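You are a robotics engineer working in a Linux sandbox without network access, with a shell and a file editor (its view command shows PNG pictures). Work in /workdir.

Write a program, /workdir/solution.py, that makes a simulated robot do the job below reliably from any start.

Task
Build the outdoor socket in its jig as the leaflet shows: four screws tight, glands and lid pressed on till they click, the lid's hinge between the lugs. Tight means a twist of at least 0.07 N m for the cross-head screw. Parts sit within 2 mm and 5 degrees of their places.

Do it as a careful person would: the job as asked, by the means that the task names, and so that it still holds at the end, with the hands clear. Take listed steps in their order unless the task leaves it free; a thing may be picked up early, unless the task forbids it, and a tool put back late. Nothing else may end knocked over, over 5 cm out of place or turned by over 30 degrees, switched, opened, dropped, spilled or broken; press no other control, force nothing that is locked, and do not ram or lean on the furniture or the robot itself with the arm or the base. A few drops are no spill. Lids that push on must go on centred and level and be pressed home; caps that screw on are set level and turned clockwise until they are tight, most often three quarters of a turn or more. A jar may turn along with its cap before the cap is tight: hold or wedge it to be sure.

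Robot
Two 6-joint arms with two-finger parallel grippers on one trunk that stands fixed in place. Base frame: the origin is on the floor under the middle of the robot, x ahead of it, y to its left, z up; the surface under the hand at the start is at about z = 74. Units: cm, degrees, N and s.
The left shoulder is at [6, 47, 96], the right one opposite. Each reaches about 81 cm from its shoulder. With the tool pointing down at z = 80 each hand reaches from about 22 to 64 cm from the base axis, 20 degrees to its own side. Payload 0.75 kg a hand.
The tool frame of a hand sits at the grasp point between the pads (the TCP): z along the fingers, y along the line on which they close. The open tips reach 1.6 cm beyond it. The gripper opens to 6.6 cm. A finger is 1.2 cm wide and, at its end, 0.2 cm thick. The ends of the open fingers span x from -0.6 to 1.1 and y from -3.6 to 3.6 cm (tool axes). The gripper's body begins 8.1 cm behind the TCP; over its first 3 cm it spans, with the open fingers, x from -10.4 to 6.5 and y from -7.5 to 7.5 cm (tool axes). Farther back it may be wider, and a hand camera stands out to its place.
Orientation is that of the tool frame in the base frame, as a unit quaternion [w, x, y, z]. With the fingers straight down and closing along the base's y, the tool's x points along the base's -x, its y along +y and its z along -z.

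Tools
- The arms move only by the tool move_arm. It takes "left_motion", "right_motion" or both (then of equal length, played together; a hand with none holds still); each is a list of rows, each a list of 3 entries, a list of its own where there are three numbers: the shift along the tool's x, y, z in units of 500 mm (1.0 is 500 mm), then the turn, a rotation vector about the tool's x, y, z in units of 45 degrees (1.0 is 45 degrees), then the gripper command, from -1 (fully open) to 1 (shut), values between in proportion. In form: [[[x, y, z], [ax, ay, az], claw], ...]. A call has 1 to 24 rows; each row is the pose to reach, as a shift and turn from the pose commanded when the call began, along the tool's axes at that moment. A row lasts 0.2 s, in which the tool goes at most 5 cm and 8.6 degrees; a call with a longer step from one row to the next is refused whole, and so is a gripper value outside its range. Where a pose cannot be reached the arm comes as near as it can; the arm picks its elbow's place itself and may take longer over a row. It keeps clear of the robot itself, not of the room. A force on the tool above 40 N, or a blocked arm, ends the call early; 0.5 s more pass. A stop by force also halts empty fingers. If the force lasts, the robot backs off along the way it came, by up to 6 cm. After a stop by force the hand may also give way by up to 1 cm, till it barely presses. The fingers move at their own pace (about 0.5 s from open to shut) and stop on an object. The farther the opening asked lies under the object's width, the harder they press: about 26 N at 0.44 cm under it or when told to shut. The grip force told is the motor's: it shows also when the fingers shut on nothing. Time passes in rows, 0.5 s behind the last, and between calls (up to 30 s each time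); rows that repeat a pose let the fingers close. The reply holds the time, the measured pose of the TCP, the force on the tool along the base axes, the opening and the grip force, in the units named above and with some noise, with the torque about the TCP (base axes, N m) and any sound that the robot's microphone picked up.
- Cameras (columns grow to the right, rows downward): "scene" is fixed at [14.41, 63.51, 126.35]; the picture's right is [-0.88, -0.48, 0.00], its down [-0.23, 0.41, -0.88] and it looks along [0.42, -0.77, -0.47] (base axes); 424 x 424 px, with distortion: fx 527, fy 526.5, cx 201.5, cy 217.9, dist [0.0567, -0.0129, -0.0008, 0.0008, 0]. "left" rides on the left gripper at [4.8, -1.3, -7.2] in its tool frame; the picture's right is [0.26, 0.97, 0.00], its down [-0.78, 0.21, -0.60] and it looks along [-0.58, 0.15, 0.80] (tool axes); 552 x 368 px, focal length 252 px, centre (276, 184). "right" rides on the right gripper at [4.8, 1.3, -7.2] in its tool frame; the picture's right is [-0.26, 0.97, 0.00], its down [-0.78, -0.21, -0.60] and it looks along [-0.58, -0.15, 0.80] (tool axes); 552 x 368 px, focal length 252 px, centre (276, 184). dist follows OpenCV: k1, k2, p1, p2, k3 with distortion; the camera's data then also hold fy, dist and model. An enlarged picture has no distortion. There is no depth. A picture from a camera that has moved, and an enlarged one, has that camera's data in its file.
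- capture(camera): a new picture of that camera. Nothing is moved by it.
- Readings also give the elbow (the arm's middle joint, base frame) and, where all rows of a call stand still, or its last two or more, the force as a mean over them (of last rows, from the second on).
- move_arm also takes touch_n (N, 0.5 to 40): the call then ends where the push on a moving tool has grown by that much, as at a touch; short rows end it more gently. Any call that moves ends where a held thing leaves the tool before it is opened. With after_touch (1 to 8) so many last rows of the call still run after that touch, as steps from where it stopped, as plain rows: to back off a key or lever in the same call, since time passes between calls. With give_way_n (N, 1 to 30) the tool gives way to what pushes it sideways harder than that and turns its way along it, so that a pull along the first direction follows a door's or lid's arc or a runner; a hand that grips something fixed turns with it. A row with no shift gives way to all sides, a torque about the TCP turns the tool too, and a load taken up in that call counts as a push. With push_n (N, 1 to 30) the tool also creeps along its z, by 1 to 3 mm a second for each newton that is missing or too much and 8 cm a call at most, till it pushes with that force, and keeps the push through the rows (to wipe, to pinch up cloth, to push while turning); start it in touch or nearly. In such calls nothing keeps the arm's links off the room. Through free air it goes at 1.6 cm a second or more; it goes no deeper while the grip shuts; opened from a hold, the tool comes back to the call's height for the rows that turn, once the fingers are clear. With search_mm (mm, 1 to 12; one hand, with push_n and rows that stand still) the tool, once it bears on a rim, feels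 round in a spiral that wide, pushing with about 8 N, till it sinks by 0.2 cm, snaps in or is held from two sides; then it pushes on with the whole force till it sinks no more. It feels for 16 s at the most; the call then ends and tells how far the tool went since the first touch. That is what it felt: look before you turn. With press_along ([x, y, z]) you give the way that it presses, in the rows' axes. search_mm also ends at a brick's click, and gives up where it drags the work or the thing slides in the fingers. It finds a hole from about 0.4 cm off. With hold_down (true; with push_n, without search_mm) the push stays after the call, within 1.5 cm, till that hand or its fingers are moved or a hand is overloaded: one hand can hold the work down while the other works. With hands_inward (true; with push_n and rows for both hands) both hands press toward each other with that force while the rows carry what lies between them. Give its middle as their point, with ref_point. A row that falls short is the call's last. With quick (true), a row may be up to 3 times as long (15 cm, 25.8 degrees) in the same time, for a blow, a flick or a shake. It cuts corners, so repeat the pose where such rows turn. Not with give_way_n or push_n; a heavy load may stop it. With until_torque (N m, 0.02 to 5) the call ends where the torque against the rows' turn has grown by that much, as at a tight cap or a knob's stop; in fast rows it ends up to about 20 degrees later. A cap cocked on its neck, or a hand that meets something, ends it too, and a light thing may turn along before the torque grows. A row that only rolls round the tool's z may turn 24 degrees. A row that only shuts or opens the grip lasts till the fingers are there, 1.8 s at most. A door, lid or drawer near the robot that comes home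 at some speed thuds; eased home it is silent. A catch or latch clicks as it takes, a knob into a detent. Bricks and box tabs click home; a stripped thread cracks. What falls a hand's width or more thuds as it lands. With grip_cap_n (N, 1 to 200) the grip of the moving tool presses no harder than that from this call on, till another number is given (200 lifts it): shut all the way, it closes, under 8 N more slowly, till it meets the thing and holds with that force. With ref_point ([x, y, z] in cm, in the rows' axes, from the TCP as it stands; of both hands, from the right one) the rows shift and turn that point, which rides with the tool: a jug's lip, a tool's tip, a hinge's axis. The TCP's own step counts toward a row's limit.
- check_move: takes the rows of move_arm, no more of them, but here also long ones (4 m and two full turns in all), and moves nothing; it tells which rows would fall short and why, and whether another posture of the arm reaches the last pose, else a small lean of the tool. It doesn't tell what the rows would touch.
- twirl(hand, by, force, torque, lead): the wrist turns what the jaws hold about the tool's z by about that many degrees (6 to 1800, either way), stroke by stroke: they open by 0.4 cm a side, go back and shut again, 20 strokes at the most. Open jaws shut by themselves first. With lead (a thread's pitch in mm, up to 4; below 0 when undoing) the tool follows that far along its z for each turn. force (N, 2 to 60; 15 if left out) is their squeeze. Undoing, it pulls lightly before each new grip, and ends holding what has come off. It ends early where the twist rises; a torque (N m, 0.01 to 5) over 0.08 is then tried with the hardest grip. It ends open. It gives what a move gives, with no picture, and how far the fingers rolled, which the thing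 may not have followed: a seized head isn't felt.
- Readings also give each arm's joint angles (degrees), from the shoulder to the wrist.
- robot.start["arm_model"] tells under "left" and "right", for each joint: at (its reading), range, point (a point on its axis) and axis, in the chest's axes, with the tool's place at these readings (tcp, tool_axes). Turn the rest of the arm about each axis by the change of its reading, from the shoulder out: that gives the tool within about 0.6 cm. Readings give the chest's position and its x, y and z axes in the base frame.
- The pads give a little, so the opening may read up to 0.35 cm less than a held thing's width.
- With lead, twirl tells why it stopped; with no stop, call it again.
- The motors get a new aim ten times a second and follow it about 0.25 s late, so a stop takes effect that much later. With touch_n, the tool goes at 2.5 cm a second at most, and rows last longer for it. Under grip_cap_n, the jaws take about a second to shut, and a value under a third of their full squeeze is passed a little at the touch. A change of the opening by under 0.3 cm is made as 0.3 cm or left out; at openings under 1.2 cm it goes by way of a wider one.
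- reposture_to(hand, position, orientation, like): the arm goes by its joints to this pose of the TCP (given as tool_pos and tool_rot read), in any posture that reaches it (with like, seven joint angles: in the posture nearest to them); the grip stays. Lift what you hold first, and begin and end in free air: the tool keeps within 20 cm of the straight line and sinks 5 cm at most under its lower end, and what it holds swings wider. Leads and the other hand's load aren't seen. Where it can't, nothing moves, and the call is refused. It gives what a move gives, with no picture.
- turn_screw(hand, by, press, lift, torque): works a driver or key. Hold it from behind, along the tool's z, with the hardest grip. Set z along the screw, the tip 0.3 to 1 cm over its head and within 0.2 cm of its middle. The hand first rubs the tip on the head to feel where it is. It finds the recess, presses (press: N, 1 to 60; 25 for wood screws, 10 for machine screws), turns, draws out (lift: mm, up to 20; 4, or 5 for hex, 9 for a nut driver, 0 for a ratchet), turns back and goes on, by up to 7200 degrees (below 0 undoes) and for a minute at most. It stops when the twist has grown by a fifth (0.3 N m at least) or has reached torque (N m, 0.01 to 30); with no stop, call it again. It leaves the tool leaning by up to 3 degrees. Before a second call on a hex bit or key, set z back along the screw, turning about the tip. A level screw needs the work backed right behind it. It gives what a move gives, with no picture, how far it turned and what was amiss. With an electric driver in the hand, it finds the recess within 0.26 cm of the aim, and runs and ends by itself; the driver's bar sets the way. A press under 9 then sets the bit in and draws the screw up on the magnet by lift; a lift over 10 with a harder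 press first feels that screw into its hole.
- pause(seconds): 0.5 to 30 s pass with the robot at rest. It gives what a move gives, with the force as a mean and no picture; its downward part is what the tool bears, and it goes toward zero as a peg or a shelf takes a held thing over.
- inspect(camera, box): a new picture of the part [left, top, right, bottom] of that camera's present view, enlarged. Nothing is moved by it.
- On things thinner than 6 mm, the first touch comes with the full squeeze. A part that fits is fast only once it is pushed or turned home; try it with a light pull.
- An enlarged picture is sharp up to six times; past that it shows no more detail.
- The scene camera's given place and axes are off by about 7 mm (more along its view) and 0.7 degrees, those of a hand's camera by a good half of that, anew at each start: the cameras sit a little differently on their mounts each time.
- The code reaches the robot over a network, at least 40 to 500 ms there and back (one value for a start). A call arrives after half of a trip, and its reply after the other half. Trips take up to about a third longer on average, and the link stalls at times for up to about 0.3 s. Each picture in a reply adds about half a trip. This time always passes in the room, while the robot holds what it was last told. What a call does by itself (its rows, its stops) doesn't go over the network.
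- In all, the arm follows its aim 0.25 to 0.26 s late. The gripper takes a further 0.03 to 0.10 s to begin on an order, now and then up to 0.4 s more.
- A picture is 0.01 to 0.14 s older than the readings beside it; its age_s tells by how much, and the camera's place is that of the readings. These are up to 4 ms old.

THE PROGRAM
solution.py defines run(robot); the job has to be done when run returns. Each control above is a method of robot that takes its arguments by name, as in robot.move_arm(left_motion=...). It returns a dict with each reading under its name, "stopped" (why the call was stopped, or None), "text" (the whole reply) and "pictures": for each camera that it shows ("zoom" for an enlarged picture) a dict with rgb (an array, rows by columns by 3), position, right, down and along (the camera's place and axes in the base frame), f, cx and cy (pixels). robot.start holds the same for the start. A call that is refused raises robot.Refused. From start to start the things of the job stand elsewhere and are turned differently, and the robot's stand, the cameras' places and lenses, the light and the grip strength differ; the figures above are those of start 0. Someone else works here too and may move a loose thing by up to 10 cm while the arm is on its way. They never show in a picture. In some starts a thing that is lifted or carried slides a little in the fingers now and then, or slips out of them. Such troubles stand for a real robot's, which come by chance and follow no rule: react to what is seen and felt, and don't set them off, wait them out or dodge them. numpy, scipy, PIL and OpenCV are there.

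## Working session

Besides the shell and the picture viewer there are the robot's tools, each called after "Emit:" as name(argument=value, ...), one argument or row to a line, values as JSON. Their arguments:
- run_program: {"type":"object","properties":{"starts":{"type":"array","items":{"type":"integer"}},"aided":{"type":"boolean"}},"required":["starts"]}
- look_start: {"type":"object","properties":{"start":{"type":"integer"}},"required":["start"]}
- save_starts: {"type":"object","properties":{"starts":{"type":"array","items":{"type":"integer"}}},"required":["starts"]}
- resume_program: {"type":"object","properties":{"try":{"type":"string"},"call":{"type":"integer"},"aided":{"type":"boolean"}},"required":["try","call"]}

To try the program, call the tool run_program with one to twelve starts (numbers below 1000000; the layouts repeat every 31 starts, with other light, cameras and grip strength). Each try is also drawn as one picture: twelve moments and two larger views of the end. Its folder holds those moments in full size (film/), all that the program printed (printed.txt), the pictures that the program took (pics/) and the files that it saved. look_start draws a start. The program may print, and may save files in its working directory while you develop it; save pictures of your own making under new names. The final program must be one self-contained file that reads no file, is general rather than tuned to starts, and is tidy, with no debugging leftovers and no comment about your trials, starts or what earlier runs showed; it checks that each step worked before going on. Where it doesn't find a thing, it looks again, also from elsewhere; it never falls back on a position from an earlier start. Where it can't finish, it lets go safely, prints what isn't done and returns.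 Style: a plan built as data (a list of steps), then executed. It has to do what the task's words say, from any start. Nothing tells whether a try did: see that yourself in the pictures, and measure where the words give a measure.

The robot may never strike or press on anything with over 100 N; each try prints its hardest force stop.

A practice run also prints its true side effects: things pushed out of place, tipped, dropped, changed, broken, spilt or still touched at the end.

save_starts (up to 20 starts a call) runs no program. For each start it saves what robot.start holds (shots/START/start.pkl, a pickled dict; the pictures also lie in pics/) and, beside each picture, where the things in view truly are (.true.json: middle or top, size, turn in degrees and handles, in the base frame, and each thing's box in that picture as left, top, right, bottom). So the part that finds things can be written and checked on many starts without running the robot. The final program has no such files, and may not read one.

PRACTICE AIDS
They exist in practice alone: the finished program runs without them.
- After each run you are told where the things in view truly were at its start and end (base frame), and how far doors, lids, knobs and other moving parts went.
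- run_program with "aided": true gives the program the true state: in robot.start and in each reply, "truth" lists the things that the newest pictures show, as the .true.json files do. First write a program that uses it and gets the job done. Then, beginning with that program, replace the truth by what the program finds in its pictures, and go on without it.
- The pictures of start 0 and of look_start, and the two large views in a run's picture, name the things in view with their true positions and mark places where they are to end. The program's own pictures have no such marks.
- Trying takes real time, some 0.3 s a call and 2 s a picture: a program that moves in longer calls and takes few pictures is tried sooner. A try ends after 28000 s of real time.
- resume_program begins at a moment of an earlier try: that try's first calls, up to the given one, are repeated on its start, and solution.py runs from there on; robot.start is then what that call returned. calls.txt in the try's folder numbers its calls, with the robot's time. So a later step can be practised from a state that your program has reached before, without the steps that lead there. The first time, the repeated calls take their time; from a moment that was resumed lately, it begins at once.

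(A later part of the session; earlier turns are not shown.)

```bash
cd /workdir; cat src/85_job.py src/88_plan.py src/90_run.py
```

```text
# ---------------------------------------------------------------- the job

# Strokes to and fro across a hole.
SEEKING = np.vstack([[0, 0], ring(0.18, 5)[[0, 2, 4, 1, 3]], ring(0.35, 7)[[0, 3, 6, 2, 5, 1, 4]]])
# Places along the foot of the terminal strip where it may be pushed, each with the direction that it faces.
SHOVES = [(s * np.array(p), s * out) for s in (-1, 1)
          for p, out in (((1.7, 0, 0), X), ((-1.1, 0.8, 0), Y), ((0, 0.8, 0), Y), ((1.1, 0.8, 0), Y))]


class Job(Driving):
    """The steps of the leaflet."""

    errand = None
    retried = False
    shoves = 0

    def calibrate_cameras(self):
        for arm in self.arms:
            self.calibrate(arm)

    def calibrate_arms(self):
        """Finds the jig and looks at it from several places."""
        self.search([self.jig])
        for side, position, heading, lean in LOOKOUTS:
            arm, T = getattr(self, side), pose(position, pointing(heading, lean))
            if self.in_view(arm, self.jig, T) > 0.7 and blur(arm.doubt(self.jig.T, arm.solve(T))) > 0.2:
                self.travel(arm, T)
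                self.locate(arm, self.jig)

    def survey(self):
        self.search(self.things[:8])

    def fetch(self, part, aside=False, goals=()):
        """Gets a part into a hand that can take it to its seat or a goal, or else puts it `aside`.

        Gives the arm, the grip and the pose to bring it to.
        """
        self.stow_driver()
        arm = self.holder(part)
        self.retried = bool(arm) and not self.retried
        if arm:
            self.travel(arm, arm.lifted)
            self.regard(arm, 0.3, 4)
            if not self.retried:
                self.put_down(arm)
                if not arm.held and part.T is not None:
                    part.lose()
        for _ in range(14):
            if not self.holder(part):
                self.search([self.carrier(part)])
                self.errand = self.plan(part, aside, goals)
                if not self.errand and goals:
                    break
                if not self.errand:
                    self.make_way(part)
                    continue
                if not self.pick(self.errand[0], part, self.errand[1]):
                    continue
            arm, grip, goal, last = self.errand
            if not last:
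                self.set_down(arm, grip, goal)
            if last or aside:
                return arm, grip, goal
        raise Trouble('could not get hold of the ' + part.name)

    def make_way(self, part):
        """Puts aside what keeps the hands from a part or its seat, or else rakes the part out of its corner."""
        for other in (self.strip, self.gasket, self.insert, self.lid):
            if other is not part and other.T is not None and not other.fixed:
                T, other.T = other.T, None
                helps = self.plan(part)
                other.T = T
                if helps and self.plan(other, True):
                    self.fetch(other, True)
                    return
        seats = part.alike(self.jig.T @ part.seat)
        if self.carrier(part) is not part or not self.choices(part, part.grips, seats, True):
            raise Trouble('there is no way to bring the %s to its place' % part.name)
        if part in self.screws:
            part.lose()
            raise Trouble('no hand gets at ' + part.name)
        self.rake(part)
        self.stow_driver()

    def sight_jig(self, arm, goal):
        """Unless the arm is known well in that posture, corrects it from one nearby in which the jig shows well."""
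        def merit(T):
            q = arm.solve(T, goal, spare=1)
            if q is None or self.room(self.balls(arm, q, arm.width), self.placed()) < 1.5:
                return -np.inf
            return min(self.in_view(arm, self.jig, T), 0.6) - 0.006 * arm.apart(q, goal)

        shifts = itertools.product((-8, -4, -2, 0, 2, 4), range(-8, 9, 4), (0, 3, 7))
        views = [pose(shift) @ arm.tool(goal) for shift in shifts]
        for T in sorted(views, key=merit, reverse=True)[:4]:
            print('  doubt %.2f' % blur(arm.doubt(self.jig.T, goal)))  # DEV
            if blur(arm.doubt(self.jig.T, goal)) > 0.16 and merit(T) > -np.inf:
                self.travel(arm, arm.solve(T, goal))
                if not self.locate(arm, self.jig):
                    arm.forget()

    def check_grip(self, arm, T):
        """Makes sure that the held part has not turned so far in the grip that the hand would meet something at T."""
        q = arm.solve(T, arm.q)
        if q is not None and arm.held is not self.driver:
            balls = self.balls(arm, q, arm.width, False)
            if self.room(balls[balls[:, 3] > 0], self.placed()) < -0.7:
                self.retried = True
                raise Trouble('the %s has turned in the fingers' % arm.held.name)

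    def line_up(self, arm, seat, height, reference, within=0.08):
        """Brings the held part to rest on the axis of its seat, that far from it."""
        part, way, place = arm.held, -seat[:3, 2], inv(reference.T) @ seat
        for attempt in range(6):
            self.regard(arm)
            if not self.locate(arm, reference) and reference is not self.bore and blur(arm.doubt(seat)) > 0.2:
                raise Trouble('the %s does not show' % reference.name)
            T, point = reference.T @ place @ pose(Z * height) @ inv(arm.grip), apply(arm.grip, Z * part.shape.low[2])
            print('  line up', arm.off(T, point).round(2), rotvec(arm.T @ inv(T)).round(1))  # DEV
            self.check_grip(arm, T)
            square = norm(rotvec(arm.T @ inv(T))) < 1.2 + attempt / 5
            if square and arm.near(T, way, point, within * 1.2 + attempt ** 2 / 100, 0.25):
                return T, point
            arm.settle(T, way, point, within * (1 + attempt / 4))
        raise Trouble('the %s cannot be lined up' % part.name)

    def bring(self, part):
        """Fetches a part and holds it before its seat."""
        arm, grip, seat = self.fetch(part)
        poses = [seat @ pose(Z * height) @ inv(arm.grip) for height in (part.lift, grip.drop)]
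        self.check_grip(arm, poses[1])
        way = arm.through(poses)
        if way is not None:
            self.sight_jig(arm, way[0])
        self.travel(arm, *poses)
        return arm, grip, seat

    def leave(self, arm, grip, seat, away=4.0):
        """Lets go of a part at its seat and backs off."""
        part = self.release(arm, grip.loose)
        part.T, part.fixed = seat, True
        arm.go(pose(seat[:3, 2] * away) @ arm.T, step=0.6, rest=2)
        arm.jaws(OPEN)

    def sits(self, arm, part, seat):
        """Looks whether a part lies in its seat, and notes where it is.  None if it does not show."""
        if not self.locate(arm, self.jig):
            return None
        pic = self.snap(arm, apply(part.T, part.shape.points), 1.0)
        reach, prior = (0.6, spread(0.3, 0.3, 6, 4)) if part.period else (0.2, spread(0.3, 0.02, 4, 4))
        fit, enough = self.match(arm, pic, part, [part.T], reach, prior), min(part.sure, 0.55)
        if fit.score < enough and part in self.screws:         # it may have stuck higher up in its hole
            fit, enough = self.match(arm, pic, part, [pose(Z * 0.8) @ seat], 0.4, spread(0.3, 0.1, 6, 6)), 0.55
        if fit.score < enough or fit.count < 60:
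            return None
        seen = arm.T @ arm.camera @ fit.T
        sight = (seen - arm.T @ arm.camera)[:3, 3]
        misjudged = np.clip((seat - seen)[:3, 3] @ unit(sight), *np.array([-0.0008, 0.0008]) * (sight @ sight))
        off = untwist(inv(seat) @ pose(misjudged * unit(sight)) @ seen)
        print('  misfit', part.name, off)  # DEV
        part.fixed = all(np.less([norm(off[:2]), abs(off[2]), norm(off[3:])], part.misfit))
        part.T, part.askew = seat if part.fixed else seen, not part.fixed
        return part.fixed

    def verify(self, part):
        """Makes sure that a part lies in its seat; in doubt, from other sides too.  The strip need only be near it."""
        seat, seen = part.T, False
        for arm, q in [(self.errand[0], None), *self.viewpoints(part.middle, 18)]:
            if q is not None:
                self.travel(arm, q)
            seen |= self.sits(arm, part, seat) is not None
            if seen and (part.fixed or part is self.strip):
                return
        if not seen:
            part.lose(fallen=True)
        raise Trouble('the %s does not sit right' % part.name)

    def fit(self, part, seat_it):
        """Brings a part, seats it in its own way and makes sure of it.  The jig is then known by the big ones too."""
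        if not part.fixed:
            seat_it(*self.bring(part))
        self.verify(part)
        if part in (self.box, self.gasket, self.insert):
            self.jig.hold(self.jig.holds + [(part, inv(self.jig.T) @ part.T)])

    @staticmethod
    def work_in(arm, seat, point, depth, step=0.2):
        """Brings the held part along its seat's axis to `depth` of it, wriggling it where it catches."""
        T, way, strokes, arm.heard = seat @ inv(arm.grip), -seat[:3, 2], SEEKING @ seat[:3, :2].T, ''
        for _ in range(3):
            short = arm.feel(T, way, 0.3, point, 4, step)
            aim = max(short - 0.6, 0)
            if short > depth and not arm.wriggle(pose(-way * aim) @ T, way, point, strokes, max(depth - aim, 0.3), 3):
                break
            if -arm.off(T, point) @ way < depth:
                return
        arm.go(pose(-way * arm.held.lift) @ T, step=0.4)
        raise Trouble('the %s does not go in' % arm.held.name)

    def press_home(self, arm, way, point, forces):
        """Pushes ever harder till there is a click."""
        T = arm.T
        for force in forces:
            arm.push([way * force * k for k in (0.7, 0.85, 1)], point, T)
            print('   press', force, arm.off(T, point).round(2), arm.force.round(1))  # DEV
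            if 'snap' in arm.heard:
                break
        arm.push([way * force * k for k in (0.6, 0.3, 0)], point, arm.T)
        return 'snap' in arm.heard

    def poke(self, arm, spot):
        """Presses down on a spot under the hand with the shut fingers till there is a click."""
        point = min((TIP + X * x for x in (-0.48, 0.48)), key=lambda p: apply(arm.T, p)[2])
        T = pose(spot - apply(arm.T, point)) @ arm.T
        arm.jaws(0)
        arm.settle(pose(Z * 0.9) @ T, point=point, within=0.15)
        arm.feel(T, -Z, 0.3, point)
        clicked = self.press_home(arm, -Z, point, (10, 15, 20, 25, 30, 34))
        arm.go(pose(Z * 4) @ T, step=0.6, rest=2)
        arm.jaws(OPEN)
        return clicked

    def seat_box(self, arm, grip, seat):
        _, point = self.line_up(arm, seat, 5.9, self.jig, 0.1)
        self.work_in(arm, seat, point, 0.4, step=0.4)
        self.leave(arm, grip, seat)

    def lay_strip(self, arm, grip, seat):
        """Lets the strip go over its pocket: lower down the fingers have no room to open."""
        self.line_up(arm, seat, 4.0, self.jig, 0.12)
        self.line_up(arm, seat, grip.drop, self.jig, 0.04)
        self.leave(arm, grip, seat, 5.0)

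    def strip_astray(self):
        """How far the strip is turned from its seat if it is in the box, as it is if it shows nowhere; else None."""
        strip, seat = self.strip, self.jig.T @ self.strip.seat
        if self.holder(strip) or not self.box.fixed:
            return None
        with contextlib.suppress(Trouble):
            self.search([strip])
        if strip.T is None:
            return 180
        if norm((strip.middle - seat[:3, 3])[:2]) < 3:
            return min(norm(rotvec(inv(T) @ strip.T)) for T in strip.alike(seat))
        return None

    def empty_box(self):
        """Takes the box out of the jig and tips the strip out of it, low over the table."""
        box, strip = self.box, self.strip
        self.detach(box)
        box.fixed, self.shoves = False, 0
        strip.T, strip.last_seen, strip.fallen, strip.losses = None, box.middle, True, 0
        tipped = [pose(Z * 2.5) @ box.resting(128 * axis) for axis in (X, Y)]
        try:
            arm, _, T = self.fetch(box, goals=[T for relay in self.relays(box, tipped) for T in box.alike(relay)])
            tool = T @ inv(arm.grip)
            self.travel(arm, pose(Z * 3) @ tool, tool)
            arm.go(tool, rest=8)
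            strip.T = flat(*apply(T, Z * BOX_HEIGHT)[:2], TABLE)
            arm.go(pose(Z * 3) @ tool)
        finally:
            if self.holder(box):
                self.put_down(self.holder(box))
        strip.lose()

    def place_strip(self):
        """Gets the strip into its pocket.  If it has come to lie in the box the wrong way, it is first tipped out."""
        astray = self.strip_astray()
        if astray is not None and (astray > 40 or self.shoves > 20):
            self.empty_box()
            astray = None
        if self.box not in dict(self.jig.holds):
            self.fit(self.box, self.seat_box)
        if astray is None:
            self.fit(self.strip, self.lay_strip)
        if not self.strip.fixed:
            self.nudge_strip()

    def nudge_strip(self):
        """Pushes the strip, which has caught on the rim of its pocket, with the driver's bit till it drops in."""
        def tool(tip, z):
            return pose(apply(seat, np.r_[np.clip(tip[:2], -2.25, 2.25), z]), upright) @ inv(arm.grip)

        strip = self.strip
        seat = min(strip.alike(self.jig.T @ strip.seat), key=lambda T: norm(rotvec(inv(T) @ strip.T)))
        arm = self.holder(self.driver) or self.take_driver()
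        upright, _ = self.stance(arm, seat[:3, 3])
        self.travel(arm, tool(X, 7.5))
        for k in range(12):
            self.regard(arm)
            if self.sits(arm, strip, seat):
                break
            self.shoves += 1
            now = inv(seat) @ strip.T
            spot, out = max(SHOVES, key=lambda s: (apply(now, s[0]) - s[0]) @ (s[1] * (1, 1.6, 0) + 0.5 * Z))
            over = max((apply(now, spot) - spot) @ out, 0)
            touch = apply(now, spot + Z) + 0.28 * out
            start, end = touch + 0.3 * out, touch - (over + 0.06 + 0.01 * k) * out
            print('  shove', spot, 'over %.2f' % over, start.round(2), end.round(2))  # DEV
            tip = arm.grip[:3, 3]
            arm.go(tool(start, 3.2), rest=2)
            arm.settle(tool(start, 2.3), point=tip, within=0.1)
            arm.go(tool(start, 0.75), step=0.3, rest=2)
            print('   down', arm.off(tool(start, 0.75), tip).round(2), arm.force)  # DEV
            arm.go(tool(end, 0.75), step=0.08, rest=2)
            print('   end', arm.off(tool(end, 0.75), tip).round(2), arm.force)  # DEV
            arm.go(tool(start, 0.9), step=0.2)
            arm.go(tool(start, 3.2), step=0.5, rest=2)
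        arm.go(tool(X, 3.2))
        arm.go(tool(X, 7.5), rest=2)
        if not strip.fixed:
            raise Trouble('the terminal strip does not drop into its pocket')

    def press_in(self, gland):
        if gland.fixed:
            return
        arm, grip, seat = self.bring(gland)
        _, point = self.line_up(arm, seat, 1.2, self.jig, 0.06)
        self.work_in(arm, seat, point, 0.6)
        if not self.press_home(arm, -seat[:3, 2], point, (10, 14, 18, 22, 26)):
            arm.go(seat @ pose(Z * gland.lift) @ inv(arm.grip), step=0.4)
            raise Trouble('the %s did not click' % gland.name)
        self.leave(arm, grip, seat, gland.lift)

    def seat_gasket(self, arm, grip, seat):
        self.line_up(arm, seat, 1.3, self.jig, 0.12)
        self.line_up(arm, seat, grip.drop, self.jig, 0.06)
        self.leave(arm, grip, seat)

    def seat_insert(self, arm, grip, seat):
        self.line_up(arm, seat, 3.5, self.jig, 0.2)
        _, point = self.line_up(arm, seat, 2.0, self.jig, 0.05)
        self.work_in(arm, seat, point, 0.9)
        self.leave(arm, grip, seat)

    def seat_screw(self, arm, grip, seat):
        """A screw pivots easily in the fingers: its tip is only rubbed sideways, and lifted to go ahead or back."""
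        self.hole.T = pose(seat[:3, 3] - Z * 0.8)
        self.locate(arm, self.jig)
        self.locate(arm, self.hole, 0.15)
        for ahead in (0.04, 0.04, 0.14, -0.06, 0.22, -0.14):
            aim = self.hole.T[:3, 3] + ahead * unit(arm.T[:3, 2] * (1, 1, 0)) + 0.8 * Z
            above, point = self.line_up(arm, pose(aim, seat), 1.5, self.hole, 0.04)
            T = pose(-Z * 1.5) @ above
            short = arm.feel(T, -Z, 0.0, point, force=2.0, step=0.25)
            if short > 0.9 and arm.wriggle(pose(Z * 0.72) @ T, -Z, point, np.outer((0, -0.2, 0.2), T[:3, 1]), 0.18, 2):
                short = arm.feel(T, -Z, 0.0, point, force=2.0, step=0.25)
            if short < 0.38 or short < 0.9 and arm.wriggle(T, -Z, point, at_height(0.8 * SEEKING[:6], 0), 0.3, 2):
                break
            arm.go(pose(Z * 0.3) @ above, step=0.4)
        else:
            raise Trouble('%s does not go into its hole' % arm.held.name)
        self.leave(arm, grip, seat)

    def drive(self, screw):
        """Runs a screw in till the driver's clutch clicks."""
        arm = self.holder(self.driver) or self.take_driver()
        hole = apply(self.jig.T, screw.seat[:3, 3])
        head, _ = self.stance(arm, hole)
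        self.travel(arm, pose(Z * 2) @ head @ inv(arm.grip))
        if self.locate(arm, self.jig) and self.locate(arm, screw, 0.2):
            head[:2, 3] += np.clip(screw.T[:3, 3] - hole, -0.08, 0.08)[:2]
        _, tip = self.line_up(arm, head, 0.6, self.jig, 0.15)
        T = head @ inv(arm.grip)
        for _ in range(4):
            arm.settle(pose(-Z * 0.1) @ T, point=tip, within=0.08, depth=0.15)
            arm.feel(T, -Z, 1.0, tip, force=1.5)
            if arm.near(T, Z, tip, 0.2, 1.0):
                break
        arm.heard, forces = '', np.linspace(2, 12, 5)
        for _ in range(8):
            arm.push([-Z * force for force in forces], tip, pose(Z * arm.off(T, tip)[2]) @ T, rest=10)
            forces = [12]
            if 'click' in arm.heard:
                break
        sunk = arm.near(pose(-Z * 0.8) @ T, Z, tip, 0.3, 0.25)
        print('   drive', arm.off(T, tip), arm.force)  # DEV
        arm.push([-Z * 6, -Z * 2], tip)
        unwound = arm.T @ arm.grip @ turned(Z * 3) @ inv(arm.grip)
        arm.go(unwound, step=0.3, rest=2)
        arm.go(pose(Z * 1.8) @ unwound, step=0.25, rest=2)
        if 'click' not in arm.heard or not sunk:
            raise Trouble('%s did not run in tight' % screw.name)
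        screw.T = pose(hole - Z * 0.43)

    def stow_driver(self):
        arm = self.holder(self.driver)
        if not arm:
            return
        self.bore.T = self.block.T
        mouth, _ = self.stance(arm, self.bore.T[:3, 3], -Z * BORE_DEPTH, yaw_of(self.block.T) + np.arange(-15, 16, 3))
        for aside in (0, 1.5, -1.5, 3):
            self.travel(arm, mouth @ pose((abs(aside), aside, 2.5)) @ inv(arm.grip))
            self.regard(arm)
            if self.locate(arm, self.bore, 1.2):
                break
        else:
            raise Trouble('the hole in the tool block does not show')
        _, tip = self.line_up(arm, pose(self.bore.T[:3, 3], mouth), 0.8, self.bore, 0.12)
        self.work_in(arm, pose(self.bore.T[:3, 3] - Z * BORE_DEPTH, mouth), tip, 0.9, step=0.4)
        arm.sag -= arm.give(arm.q, -Z * DRIVER_WEIGHT, TIP)
        arm.push([np.zeros(3)])
        self.release(arm, OPEN)
        self.driver.T = pose(self.bore.T[:3, 3] - Z * BORE_DEPTH, levelled(self.driver.T))
        self.driver.askew = True
        arm.go(arm.T @ pose(-Z * 7), rest=2)

    def seat_lid(self, arm, grip, seat):
        self.line_up(arm, seat, 1.8, self.jig, 0.15)
        _, point = self.line_up(arm, seat, 0.9, self.jig, 0.05)
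        self.work_in(arm, seat, point, 0.37)
        self.leave(arm, grip, seat)
        self.lid.fixed = False
        if 'snap' not in arm.heard and not self.poke(arm, apply(seat, Z * 0.95)):
            raise Trouble('the lid did not click')
        self.lid.fixed = True

    def clear_hands(self):
        for arm in self.arms:
            self.park(arm)

    def give_up(self):
        """Puts down what the hands hold and takes them clear."""
        for arm in self.arms:
            with contextlib.suppress(Trouble, self.robot.Refused):
                if arm.held is self.driver:
                    self.stow_driver()
                elif arm.held:
                    self.put_down(arm)
                self.park(arm)


# ---------------------------------------------------------------- the plan

def make_plan(job):
    """The steps in the leaflet's order: what each is for, its method and that method's arguments."""
    return [
        ('see how the cameras sit', job.calibrate_cameras),
        ('find the jig and see how the arms read', job.calibrate_arms),
        ('find the parts and the driver', job.survey),
        ('set the box into the jig', job.fit, job.box, job.seat_box),
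        ('lay the terminal strip into its pocket', job.place_strip),
        *[('press in the ' + gland.name, job.press_in, gland) for gland in job.glands],
        ('lay the gasket on the box', job.fit, job.gasket, job.seat_gasket),
        ('set the insert on the gasket', job.fit, job.insert, job.seat_insert),
        *[('stand %s in its hole' % screw.name, job.fit, screw, job.seat_screw) for screw in job.screws],
        *[('drive %s tight' % job.screws[k].name, job.drive, job.screws[k]) for k in (0, 3, 1, 2)],
        ('put the driver back', job.stow_driver),
        ('press the lid on', job.fit, job.lid, job.seat_lid),
        ('take the hands clear', job.clear_hands),
    ]


def attempt(job, task, step, arguments):
    """Does a step, and again if it goes wrong.  Tells whether it worked in the end."""
    for _ in range(7):
        try:
            step(*arguments)
            return True
        except (Trouble, job.robot.Refused) as trouble:
            print('Trying to %s: %s' % (task, trouble))
    return False


def run(robot):
    job = Job(robot)
    plan = make_plan(job)
    for number, (task, step, *arguments) in enumerate(plan):
        if not attempt(job, task, step, arguments):
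            job.give_up()
            print('Not done: ' + '; '.join(left[0] for left in plan[number:]))
            return
    print('The socket is built.')
```

```bash
cd /workdir; cat src/60_cell.py src/70_eyes.py
```

```text
# ---------------------------------------------------------------- the bench

LEANS = (0, 8, 15, 22, 29, 36, 44, 52)
SURE = 0.62      # share of its outline that a thing must show


class Thing:
    """Something on the bench.  `height` is that of its origin where it is first found.

    It looks the same again after a turn by `period`; 0 stands for any turn.
    `tumbles` are the turns into the poses in which it may lie after a fall; `sunk` are poses in a hole of the stand.
    """

    def __init__(self, name, shape, height, colour=None, period=360, tumbles=()):
        self.name, self.shape, self.height = name, shape, height
        self.colour, self.period = colour, period
        self.radius = norm(shape.points - shape.centre, axis=1).max()
        self.T = self.last_seen = None
        self.fixed = self.fallen = self.askew = False
        self.pad, self.focus, self.sunk = 0.0, shape.points, []
        self.clarity, self.losses = SURE, 0
        self.hold([])
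        self.skin = np.vstack([np.linspace(s.a, s.b, 9).reshape(-1, 3) for s in shape.solids])
        self.spots = self.skin[np.unique((self.skin / min(1.5, self.radius / 2)).round(), axis=0, return_index=True)[1]]
        self.rests = [self.resting(turn) for turn in tumbles]

    def resting(self, turn):
        """Its pose when it is turned so and lies on the ground with its middle over the origin."""
        R = rot(turn)
        return pose(-np.r_[R[:2] @ self.shape.centre, (self.shape.points @ R[2]).min()], R)

    @property
    def sure(self):
        """The share of its outline that it must show: less each time that it is lost."""
        return max(self.clarity * 0.85 ** self.losses, 0.32)

    @property
    def middle(self):
        return apply(self.T, self.shape.centre)

    @property
    def up(self):
        """The vertical in the thing's own axes."""
        return self.T[2, :3]

    @property
    def tumbled(self):
        return self.up[2] < 0.9

    @property
    def heights(self):
        return apply(self.T, self.shape.points)[:, 2]

    def spun(self, T, angles):
        """The pose T turned about the vertical through the thing's middle."""
        return [T @ pose(self.shape.centre, rot(T[2, :3] * a)) @ pose(-self.shape.centre) for a in angles]

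    def facings(self, T, step):
        """The pose T turned about the vertical in all the ways that look different."""
        return self.spun(T, np.arange(0, (self.period or 1) if abs(T[2, 2]) > 0.9 else 360, step))

    def hold(self, pairs):
        """Notes the things that come with this one, each with its place; it is known by their looks too."""
        self.holds = pairs
        self.look = Shape(self.shape.solids + [s.moved(place) for t, place in pairs for s in t.shape.solids],
                          self.shape.marks + [m.moved(place) for t, place in pairs for m in t.shape.marks])

    def put(self, T):
        """Notes where the thing lies, and with it all that comes with it."""
        self.T = T
        for thing, place in self.holds:
            thing.T = None if T is None else T @ place

    def lose(self, fallen=False):
        self.last_seen, self.fixed = np.r_[self.middle[:2], TABLE + 1], False
        self.fallen |= fallen and bool(self.rests)
        self.losses += 1
        self.put(None)


class Grip:
    """A way to hold a part: the fingers' ends meet it at height z, `ahead` and `aside` of its axis.

    The fingers come with `opening`.  At the seat they let go with `loose`, from `drop` above it.
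    In a `rough` grip the part may turn till it is `least` wide.
    """

    def __init__(self, width, opening, z, heading, lean, flipped, ahead, aside, cost):
        R = pointing(heading, lean) @ rot(Z * 180 * flipped)
        self.T = pose(rot(Z * heading) @ (ahead, aside, z) - R @ TIP, R)
        self.width, self.opening, self.flipped = width, opening, flipped
        self.loose, self.drop, self.drop_cost = opening, 0.0, 0.0
        self.least, self.rough = max(width - 0.5, width / 2), False
        self.cost = cost + lean / 60 + 0.12 * ahead


def grips(width, opening, z, headings, leans, aheads=(0,), asides=(0,), plain=0.0, cost=0.0):
    """All of these grips.  `plain` is the further cost of a hand whose camera is on the robot's side."""
    return [Grip(width, opening, z, heading, lean, flipped, ahead, aside, cost + (not flipped) * plain)
            for heading in headings for lean in leans for flipped in (True, False) for ahead in aheads
            for aside in asides if ahead <= lean / 9]


def past(solids, ways):
    """The grips whose fingers keep off these solids of the part while they shut."""
    shape = Shape(solids)
    return [g for g in ways if all(shape.distance(apply(g.T, hand_cloud(opening, 1)[:, :3])).min() > 0.3
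                                   for opening in (g.width, (g.width + g.opening) / 2, g.opening))]


class Part(Thing):
    """A part of the socket.  `seat` is its place in the jig; it comes there along its axis from `lift` away.

    `waists` are heights on its axis about which it may be pinched from any side, the second when it is upside down.
    """

    def __init__(self, name, shape, height, colour, period, tumbles, seat, lift, ways, waists, squeeze=200, gap=0.15):
        super().__init__(name, shape, height, colour, period, tumbles)
        self.seat, self.lift, self.grips, self.waists, self.squeeze, self.gap = seat, lift, ways, waists, squeeze, gap
        self.round = shape in (GLAND, SCREW)
        self.misfit = (0.2, 0.25, 3.0)         # how far it may seem off its seat: across, in height and turned
        self.span = 6.0                        # a pinch wider than this is a poor hold
        self.chance = np.random.default_rng(0)

    def alike(self, T):
        """The poses that are as good as T."""
        return [T @ turned(Z * a) for a in np.arange(0, 360, 7.5 if self.round else self.period)]

    def ease(self, play, drops=(0.0,), gap=0.12, cost=0.0):
        """Has the fingers open by no more than `play` at the seat, and stop where they are still `gap` off the box."""
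        for grip in self.grips:
            grip.loose = grip.width + play
            cloud = apply(grip.T, np.vstack([hand_cloud(w, 1)[:, :3] for w in (grip.width, grip.loose)]))
            grip.drop = next((d for d in drops if BOX.distance(apply(self.seat, cloud + Z * d)).min() > gap), drops[-1])
            grip.drop_cost = cost * (grip.drop ** 2 - drops[0] ** 2)

    def pinches(self, waist):
        """Grips on whatever stands out most at a waist as the part lies now.  They only serve to move it."""
        axis = min(self.T[:3, :3].T, key=lambda a: abs(a[2]))
        frame = inv(self.T) @ flat(*apply(self.T, Z * waist), math.degrees(math.atan2(axis[1], axis[0])))
        points, found = apply(inv(frame), self.skin), []
        for lean, flipped in itertools.product(LEANS[::2] + LEANS[-1:], (True, False)):
            z, ahead, sides = max(points[:, 2].min() + 0.1 + lean / 130, -0.15), min(lean / 80, 0.4), []
            for heading in range(0, 360, 15):
                x, y, depth = apply(inv(Grip(0, 0, z, heading, lean, flipped, ahead, 0, 0).T), points).T
                back = TIP[2] - depth
                caught = (back > -0.08) & (x > -0.25 - 0.36 * back) & (x < 1.0 + 0.205 * back)
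                sides.append([(y * s * (-1) ** flipped - 0.1 * np.maximum(back, 0))[caught].max() for s in (1, -1)])
            widths = np.sum(sides, 1)
            for k in np.nonzero(widths < OPEN - 0.22)[0]:
                aside = (sides[k][0] - sides[k][1]) / 2
                grip = Grip(widths[k], min(widths[k] + 1.2, OPEN), z, 15 * k, lean, flipped, ahead, aside, 1)
                grip.T = frame @ grip.T
                grip.rough = bool(k % 6 or widths[k] > min(widths[k - 1], widths[k + 1]) + 0.05)
                if grip.rough or self.round:
                    grip.least = max(widths.min() - 1.5, 0.3)
                    grip.cost += grip.rough + 0.7 * (widths[k] - widths.min())
                grip.cost += 4 * max(widths[k] - self.span, 0)
                grip.cost += self.chance.uniform(0, 0.5)       # so that others get their turn
                found.append(grip)
        return found


@functools.lru_cache(maxsize=32)
def hand_cloud(opening, sign):
    """Balls (x, y, z, radius) that cover the gripper, in the tool's frame."""
    balls = []
    for back in np.r_[0:4.6:0.3, 5, 5.8, 7]:
        xs = np.linspace(max(-0.11 - 0.36 * back, -2.8), 0.86 + 0.205 * back + 0.8 * (back > 4.6), 3)
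        ys = np.linspace(min(0.1 * back, 0.6), min(0.23 + 0.432 * back, 2.7), 2 + (back > 1.5))
        balls += [(x, s * (opening / 2 + y), 1.6 - back, 0) for x in xs for s in (-1, 1) for y in ys]
    balls += [(x, y, z, 0.8) for x in (-1.6, 2.4) for y in np.linspace(-7, 7, 11) for z in (-7.4, -8.8)]
    balls += [(x, y, z, 1.0)
              for x, z in ((-6, -8.9), (-7.9, -8.9), (-9.7, -8.9), (-10.6, -10.6), (-10, -12.8), (-7, -12.8))
              for y in (-2, 0, 2)]
    balls += [(-1, 0, z, 4.2) for z in (-11.5, -14.5, -17.5, -20)] + [(5, 1.3 * sign, -7.7, 2.0)]
    return np.array(balls)


class Bench:
    """The two arms among the things, and how they get about without touching any."""

    def __init__(self, robot):
        self.robot = robot
        self.left, self.right = self.arms = Arm(robot, 'left'), Arm(robot, 'right')
        sides, around = (0, 90, 180, 270), range(0, 360, 10)
        faces = [0 * X, 90 * X, 90 * Y, 180 * X]
        self.jig = Thing('jig', JIG, PLATE, 'dark', 90)
        self.stand = Thing('stand', STAND, TABLE + 1.3, 'brown')
        self.driver = Thing('electric driver', DRIVER, TABLE + 0.6, 'blue')
        self.driver.pad, self.driver.lift = 0.4, BORE_DEPTH + 1
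        self.driver.focus = DRIVER.points[DRIVER.points[:, 2] < 12]
        self.block = Thing('tool block', BLOCK, TABLE + 7)
        self.bore = Thing('hole in the tool block', BORE, TABLE + 7, period=0)
        self.hole = Thing('screw hole', SCREW_HOLE, PLATE + FLANGE, period=0)
        self.rest = Thing('gasket rest', REST, TABLE + 1.3)
        self.rest.pad = 0.15
        self.box = Part('box', BOX, TABLE, 'white', 180, faces, np.eye(4), 7.2,
                        grips(6.0, OPEN, 3.9, sides, LEANS, (0, 0.8), plain=0.6) +
                        grips(6.0, OPEN, 4.3, sides, (29, 33, 36, 40), (0.8, 1.2), plain=0.6, cost=0.5),
                        (3.8, 1.2), gap=0.1)
        self.strip = Part('terminal strip', STRIP, TABLE, 'white', 180, faces, pose(Z * 0.3), 6.5,
                          grips(1.5, 2.8, 1.17, (0, 180), LEANS + (12, 18, 25), (0, 0.7, 1.0, 1.3), plain=0.3) +
                          grips(3.4, 4.6, 0.6, (90, 270), LEANS, cost=1.0), (0.9,), gap=0.0)
        nut = [g for z, cost in ((0.6, 0), (0.72, 0.6), (0.84, 1.6))
               for g in grips(2.28, 3.0, z, (0,), (30, 37, 44, 51, 58, 64), (0.13,), cost=cost)]
        self.glands = [Part(side + ' gland', GLAND, TABLE + 1.3, 'white', 60, np.outer((0, 69, 91, 136, 180), X),
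                            pose((0, 3 * s, GLAND_HEIGHT), rot(X * -90 * s)), 2.2, nut, (0.6,), gap=0.05)
                       for side, s in (('right', -1), ('left', 1))]
        self.gasket = Part('gasket', GASKET, TABLE + 1.3, 'dark', 90, faces[:1], pose(Z * BOX_HEIGHT), 2.5,
                           grips(0.42, 1.5, -0.15, sides, LEANS, asides=(-2.8, 2.8), plain=0.3), (), 10)
        self.insert = Part('insert', INSERT, TABLE + 2.9, 'blue', 360,
                           [0 * X, 71 * X, -71 * X, 71 * Y, -71 * Y, 180 * X], pose(Z * (BOX_HEIGHT + 0.2)), 4.8,
                           past(INSERT.solids[-2:], grips(4.62, 5.8, 0.75, around, LEANS, plain=0.3)), (1.0, -0.7))
        self.lid = Part('lid', LID, TABLE, 'blue', 360, [0 * X, 180 * X, 70 * Y, -70 * Y], pose(Z * FLANGE), 3.0,
                        past(LID.solids[1:], grips(5.3, OPEN, 0.35, around, LEANS, plain=0.3)), (0.55,), gap=0.0)
        head = [g for z, cost in ((-0.4, 0), (-0.3, 0.8))
                for g in grips(0.9, 1.6, z, (0,), LEANS[1:], cost=cost) if not g.flipped]
        self.screws = [Part('screw %d' % (k + 1), SCREW, TABLE + 2.2, 'white', 0, [81 * X],
                            pose((HOLE * sx, HOLE * sy, FLANGE + 0.8)), 2.6, head, (-0.3,), 12, gap=0.02)
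                       for k, (sx, sy) in enumerate([(1, 1), (1, -1), (-1, 1), (-1, -1)])]
        self.strip.ease(0.45, np.arange(0.65, 4, 0.05), 0.1, cost=2)
        self.gasket.ease(1.0, np.arange(0.2, 1, 0.05), cost=8)
        self.glands[0].ease(0.35)
        self.screws[0].ease(0.4, (0.4,))
        self.driver.clarity, self.hole.clarity, self.strip.misfit = 0.5, 0.55, (0.25, 0.2, 4)
        self.lid.span, self.lid.misfit = 5.4, (0.25, 0.4, 9)
        for screw in self.screws:
            screw.clarity, screw.misfit = 0.4, (0.25, 0.3, 20)
        self.stand.hold([(t, pose(p)) for t, p in zip(self.glands + self.screws, GLAND_PLACES + SCREW_PLACES)])
        for part, place in self.stand.holds:
            part.sunk = [pose(Z * place[2, 3])]
        self.driver.hold([(self.block, pose(Z * BORE_DEPTH))])
        self.bore.holds = [(self.block, np.eye(4))]
        self.gasket.hold([(self.rest, np.eye(4))])
        self.things = [self.jig, self.stand, self.driver, self.box, self.insert, self.lid, self.gasket, self.strip,
                       *self.glands, *self.screws, self.block, self.rest]

    def other(self, arm):
        return self.left if arm is self.right else self.right

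    def holder(self, thing):
        return next((arm for arm in self.arms if arm.held is thing), None)

    def placed(self, *but):
        """The things that are known to lie somewhere."""
        return [t for t in self.things if t.T is not None and t not in but and not self.holder(t)]

    @staticmethod
    def balls(arm, q, opening, carried=True):
        T, (_, _, elbow, wrist, _, _), _ = arm.true_links(q)
        cloud = hand_cloud(round(opening, 1), arm.sign)
        parts = [np.c_[apply(T, cloud[:, :3]), cloud[:, 3]], np.c_[np.linspace(wrist, elbow, 7)[1:], np.full(6, 4.5)]]
        if carried and arm.held:
            parts.append(np.c_[apply(T @ arm.grip, arm.held.spots), np.full(len(arm.held.spots), 0.3)])
        return np.vstack(parts)

    @staticmethod
    def room(balls, obstacles, tips=True):
        """The least gap between the balls and the table, the back of the bench, the trunk or an obstacle."""
        P, r = balls[:, :3], balls[:, 3]
        low = P[:, 2] - TABLE - r + (not tips) * (r == 0) * 5
        back, trunk = BACK + 0.3 * (P[:, 2] - TABLE) - P[:, 0] - r, (P[:, ::2] - TRUNK).max(1) - r
        gap = min(low.min(), back.min(), trunk.min(), 5.0)
        for thing in obstacles:
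            near = norm(P - thing.middle, axis=1) < thing.radius + thing.pad + r + max(gap, 0)
            if near.any():
                gap = min(gap, (thing.shape.distance(apply(inv(thing.T), P[near])) - r[near]).min() - thing.pad)
        return gap

    def crowding(self, arm, path, margin, limit):
        """By how much the arm comes nearer to anything than `margin` (less at both ends); counted up to `limit`."""
< truncated lines 274-467 >
...hole))[0] < apply(best.T, thing.shape.centre)[2] - thing.radius
        best.shown, best.merit = np.mean(pic.holds(whole) & ~hidden), best.evidence / (thing.radius * scale)
        return best

    @staticmethod
    def play(thing, slack, turn):
        """Covariance of a thing's pose, if it may have slid by `slack` and turned by `turn`."""
        sway = 0.1 if thing.fixed else 6 if thing.askew else 1
        return inv(spread(slack / 2 + 0.01, 0.04 * sway, 0.4 * sway, turn / 2 + 0.05, thing.up))

    def anchor(self, arm, thing, fit):
        """Corrects the arm by what is known of a thing's pose, and a loose thing's pose by the arm.

        Gives False if a fixed thing is seen where it cannot be.
        """
        seen, noise = arm.camera @ fit.T, inv(fit.info + 1e-4 * np.eye(6))
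        now, eye = arm.T @ seen, (arm.T @ arm.camera)[:3, 3]
        if not thing.period:                   # screws and holes are too small to show their distance but roughly
            open_height = (thing.fallen or thing.askew) and not (thing.fixed or thing.tumbled) and norm(seen[:3, 3]) < 8
            height = now[2, 3] if open_height and abs(now[2, 3] - thing.T[2, 3]) > 0.3 else thing.T[2, 3]
            place = eye + (now[:3, 3] - eye) * (height - eye[2]) / (now[2, 3] - eye[2])
            thing.put(pose(place, levelled(now, thing.up) if thing.tumbled else thing.T))
            return True
        if thing.fixed:
            agrees = arm.correct(seen, noise, thing.T, self.play(thing, 0, 0)) is not None
            if not agrees:
                arm.forget()
            return agrees
        known = levelled(pose(np.r_[now[:2, 3], thing.T[2, 3]], now), thing.up)
        likeliest = arm.correct(seen, noise, known, self.play(thing, 40, 100))
        thing.put(now if likeliest is None else likeliest)
        return True

    def locate(self, arm, thing, slack=0.0, turn=0.0):
        """Looks at a thing that should lie within `slack` cm and `turn` degrees of where it is thought to."""
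        arm.age()
        doubt = arm.doubt(thing.T)
        reach = 3 * blur(doubt) + slack
        pic = self.snap(arm, apply(thing.T, thing.look.points), reach + 0.2)
        yaws = np.arange(-(turn // 8), turn // 8 + 1) * 8 if thing.period or thing.tumbled else [0]
        prior = inv(3 * doubt + self.play(thing, slack, turn))
        if thing.tumbled and not thing.period:
            prior += spread(np.inf, 0.05, np.inf, np.inf, thing.up)
        fit = self.match(arm, pic, thing, thing.spun(thing.T, yaws), reach, prior)
        enough = min(0.36 + 0.08 * reach + (not thing.fixed), thing.sure)
        return fit.score >= enough and fit.count >= 35 and self.anchor(arm, thing, fit)

    def regard(self, arm, slack=0.1, turn=1.0):
        """Looks how the part lies in the fingers."""
        thing, T = arm.held, arm.T @ arm.grip
        pic = self.snap(arm, apply(T, thing.focus), 0.7)
        fit = self.match(arm, pic, thing, [T], 2 * slack, spread(slack, slack, turn, turn))
        if fit.score < SURE + 0.05:
            moved = self.match(arm, pic, thing, [T], 0.8, spread(0.4, 0.4, 8, 8))
            between_fingers = abs(apply(arm.camera @ moved.T @ inv(arm.grip), TIP)[1]) < 0.25
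            if between_fingers and moved.evidence > fit.evidence + 0.08 * fit.count:
                fit = moved
        found = fit.score > SURE and fit.count > 40
        if found:
            arm.grip = arm.camera @ fit.T
        return found

    def ground(self, places, thing):
        """The height at which a thing would come to lie at each of these places."""
        eye = np.array([45, 0, 1000.0])
        below = [(t.shape, pose(-eye) @ t.T) for t in (self.jig, self.stand, self.block, self.box, self.insert)
                 if t in self.placed(thing)]
        return eye[2] + (TABLE - eye[2]) * np.minimum(cast(below, at_height(places, TABLE) - eye)[0], 1)

    def spots(self, arm, pic, thing):
        """Places on the bench where the picture has a patch of the thing's colour and size."""
        view, cell = inv(arm.T @ arm.camera), 0.5
        grid = np.stack(np.meshgrid(np.arange(20, BACK, cell), np.arange(-60, 60, cell), indexing='ij'), -1)

        def pixels(z):
            return pic.pixels(apply(view, np.dstack([grid, np.broadcast_to(z, grid.shape[:2])])))

        rays = pic.rays(np.mgrid[2:pic.size[1]:4, 2:pic.size[0]:4].reshape(2, -1).T[:, ::-1])
        _, material, owner = cast([(make_fingers(round(arm.width, 2)), inv(arm.camera))] +
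                                  [(t.shape, view @ t.T) for t in self.placed(thing) if t.colour], rays)
        hidden = (owner >= 0) & ~np.isin(material, [MATERIAL[m] for m in CONTRASTS[thing.colour] if thing.fallen])
        hidden = cv2.dilate(hidden.reshape((pic.size[1] + 1) // 4, -1).astype(np.uint8), np.ones((3, 3)))
        hidden = cv2.resize(hidden, tuple(pic.size), interpolation=cv2.INTER_NEAREST) > 0
        u = pixels(TABLE)
        u = u[pic.holds(u)].astype(int)
        u = u[~hidden[u[:, 1], u[:, 0]]]
        if len(u) < 50:
            return []
        mask = colour_masks(pic.smooth, (u[:, 1], u[:, 0]))[thing.colour] & ~hidden
        if thing.fallen:
            body, base = apply(thing.rests[0], thing.shape.points), self.ground(grid.reshape(-1, 2), thing)
        else:
            body, base = thing.shape.solids[0].points, np.full(grid.size // 2, thing.height)
        base = base.reshape(grid.shape[:2])
        u = pixels(base + body[:, 2].mean()).astype(np.float32)
        top = cv2.remap(mask.astype(np.float32), u[..., 0], u[..., 1], cv2.INTER_LINEAR)
        size = np.sqrt(np.prod(np.ptp(body[:, :2], axis=0))) / cell
        top = cv2.morphologyEx(top, cv2.MORPH_CLOSE, np.ones((int(min(size, 10)) | 1,) * 2), borderValue=0)
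        patch = cv2.GaussianBlur(top, (0, 0), 0.35 * size) - 0.8 * cv2.GaussianBlur(top, (0, 0), 0.9 * size)
        if thing.fallen:
            patch /= 1 + (norm(grid - thing.last_seen[:2], axis=2) / 25) ** 2
        found = []
        while len(found) < 5 and patch.max() > (0.05 if thing.fallen else 0.09):
            best = np.unravel_index(patch.argmax(), patch.shape)
            patch[norm(grid - grid[best], axis=2) < max(size * cell, 2)] = 0
            found.append(flat(*grid[best], base[best]))
        return found

    def likely(self, arm, pic, thing):
        """Poses at which a wide picture may show the thing, the best first."""
        fits = [self.match(arm, pic, thing, thing.facings(T, 12), 1 + 0.4 * thing.radius, spread(3, 1.5, 3, 10))
                for T in self.spots(arm, pic, thing)]
        fits = sorted((f for f in fits if f.shown > 0.6 and f.score > 0.4), key=lambda f: -f.score)
        return [arm.T @ arm.camera @ f.T for f in fits[:2]]

    def discover(self, arm, pic, thing):
        """Looks for a thing in a wide picture, and makes sure of it in an enlarged one."""
        for T in self.likely(arm, pic, thing):
            close = self.snap(arm, apply(T, thing.shape.points), 1.2)
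            prior = inv(3 * arm.doubt(T) + inv(spread(3, 3, 1, 10)))
            fit = self.match(arm, close, thing, thing.facings(T, 10), 1.0, prior)
            seen = arm.T @ arm.camera @ fit.T
            upright = angle_between(seen[:3, 2], Z) < 10 and abs(seen[2, 3] - thing.height) < 3.5
            if fit.score > SURE and fit.shown > 0.6 and upright:
                fit.T = fit.T @ turned(Z * (wrap(yaw_of(seen), thing.period) - yaw_of(seen)))
                thing.T = pose(Z * thing.height)
                if thing is self.jig:
                    self.square_up(arm, fit)
                else:
                    self.anchor(arm, thing, fit)
                return

    def leaning(self, arm, pic, thing, poses, reach):
        """The best fit for a thing that hangs askew on something, and so lies higher than in one of these poses."""
        def askew(T):
            middle = apply(T, thing.shape.centre)
            sight = middle - (arm.T @ arm.camera)[:3, 3]
            return [pose(middle + sight / sight[2] * 0.4 * thing.radius, rot(np.r_[tilt, 0])) @ pose(-middle) @ F
                    for tilt in np.vstack([ring(15, 6), ring(32, 10)]) for F in thing.facings(T, 18)]

        prior = spread(2, 2, 12, 12)
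        fit = max((self.match(arm, pic, thing, askew(T), reach, prior) for T in poses), key=lambda f: f.evidence)
        if thing is not self.box:
            return fit
        seen, centre = arm.T @ arm.camera @ fit.T, thing.shape.centre          # its outline is nearly that of a cube
        sides = [seen @ pose(centre, R) @ pose(-centre) for R in Rotation.create_group('O').as_matrix()]
        return max([fit, *(self.match(arm, pic, thing, [T], 0.6, prior) for T in sides)], key=lambda f: f.evidence)

    def lying(self, arm, thing, spot, rests):
        """Looks how a thing lies near a spot.  Gives the best fit, and its rest among these unless it is askew."""
        def clear(fit):
            return fit.evidence > 0.42 * fit.count and fit.shown > 0.6 and fit.merit > 1.2 * thing.clarity

        reach = 1 + 0.3 * thing.radius
        pic = self.snap(arm, apply(spot, prism(ring(thing.radius, 8), 0, thing.radius)), reach)
        fits = [(self.match(arm, pic, thing, thing.facings(spot @ rest, 12), reach,
                            spread(2, thing.radius ** 2 / 20, 1.5, 10, rest[2, :3])), rest) for rest in rests]
        fit, rest = max(fits, key=lambda f: f[0].evidence)
        beside = self.room(np.array([[*spot[:2, 3], TABLE + 1, 0]]), self.placed(), False) < 0.8 * thing.radius
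        if (beside or thing.losses > 2) and not clear(fit):
            askew = self.leaning(arm, pic, thing, [spot @ rest for rest in rests], reach)
            if clear(askew) and askew.evidence > fit.evidence + 0.05 * askew.count:
                return askew, None
        return fit, rest

    def recover(self, arm, pic, thing):
        """Looks for a part that may have fallen on any of its sides, on top of something or into its seat.

        If it does not show well enough, gives the place that is worth a better look, if any.
        """
        def middle(fit):
            return apply(arm.T @ arm.camera @ fit.T, thing.shape.centre)

        seat, thing.askew = self.jig.T @ thing.seat, True
        spots = [(spot, thing.rests + thing.sunk) for spot in self.spots(arm, pic, thing)]
        mouth = pose(seat[:3, 3] + 0.6 * seat[:3, 2] * (1, 1, 0))
        if norm((seat[:3, 3] - thing.last_seen)[:2]) < 10:
            spots.insert(1, (mouth, [pose(R=seat)]))
        best, rest = Fit(np.eye(4)), None
        for spot, rests in spots:
            fit, found = self.lying(arm, thing, spot, rests)
            twin = any(t.shape is thing.shape and norm(t.middle - middle(fit)) < 0.7 * thing.radius
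                       for t in self.placed())
            if fit.merit > best.merit and not twin:
                best, rest = fit, None if spot is mouth else found
            if best.merit > 2 * thing.clarity:
                break
        if best.merit < 1.2 * thing.sure or best.shown < 0.6:
            return middle(best) if best.merit > 0.5 * thing.sure else None
        thing.T = seen = arm.T @ arm.camera @ best.T
        if rest is not None:
            rest = max(thing.alike(rest), key=lambda alike: alike[2, :3] @ seen[2, :3])
            floors = TABLE, *self.ground(thing.middle[None, :2], thing)
            height = min(floors, key=lambda z: abs(z + rest[2, 3] - seen[2, 3]))
            thing.T = pose(Z * height) @ rest
            self.anchor(arm, thing, best)
        return None

    def viewpoints(self, point, distance):
        """Arms with postures from which their cameras look down on a point from different sides, the steepest first."""
        found, best = [], []
        for arm, (lean, flipped), heading in itertools.product(self.arms, STARES, range(-60, 91, 30)):
            R = pointing(heading * arm.sign, lean) @ rot(Z * 180 * flipped)
            sight = R @ arm.camera[:3, :3] @ unit(np.array([0, -0.25, 1]))
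            q = arm.solve(pose(point - distance * sight - R @ arm.camera[:3, 3], R), spare=5)
            if q is not None and not arm.held and self.room(self.balls(arm, q, OPEN), self.placed()) > 2.5:
                found.append((angle_between(sight, -Z) + 0.1 * arm.apart(q, arm.q), sight, arm, q))
        for view in sorted(found, key=lambda f: f[0]):
            if all(angle_between(view[1], other[1]) > 20 for other in best):
                best.append(view)
        return [view[2:] for view in best[:2]]

    def search(self, things):
        """Looks for these things from one place after another, first where they were last, till all are found."""
        def lost():
            return [t for t in things if t.T is None]

        places = [t.last_seen for t in lost() if t.last_seen is not None]
        views = [view for place in places for view in self.viewpoints(place, 26)]
        views += [(getattr(self, side), pose(position, pointing(heading, lean)))
                  for side, position, heading, lean in LOOKOUTS]
        while views and lost():
            arm, view = views.pop(0)
            if not arm.held and arm.claw > -1:
                self.open_hand(arm, OPEN)
            self.travel(arm, view)
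            arm.age()
            if self.jig.fixed and self.in_view(arm, self.jig, arm.T) > 0.45:
                self.locate(arm, self.jig)
            pic = self.snap(arm)
            for thing in (t for t in things if t.T is None):
                hint = (self.recover if thing.fallen else self.discover)(arm, pic, thing)
                if hint is not None and len(places) < 5 and all(norm(hint - place) > 4 for place in places[1:]):
                    places.append(hint)
                    views[:0] = self.viewpoints(hint, 19)
        for thing in lost():
            thing.fallen = bool(thing.rests) and thing.last_seen is not None
            thing.losses += 1
        if lost():
            raise Trouble('could not find the ' + ', the '.join(t.name for t in lost()))

    def square_up(self, arm, fit):
        """Takes the jig, which is bolted square to the bench, as the measure of all places and directions."""
        seen, self.jig.fixed = arm.camera @ fit.T, True
        square = flat(*(arm.T @ seen)[:2, 3], PLATE)
        found = arm.correct(seen, inv(fit.info), square, self.play(self.jig, 40, 0), np.inf)
        self.jig.T = flat(*found[:2, 3], PLATE)

    @staticmethod
    def in_view(arm, thing, tool):
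        """The share of a thing that the camera sees past the fingers and what they hold, with the tool at that pose."""
        points = apply(inv(tool @ arm.camera) @ thing.T, thing.spots)
        shapes = [(make_fingers(round(arm.width, 2)), inv(arm.camera))]
        shapes += [(arm.held.shape, inv(arm.camera) @ arm.grip)] if arm.held else []
        return np.mean(arm.lens.holds(arm.lens.pixels(points)) & (cast(shapes, points)[2] < 0))
```

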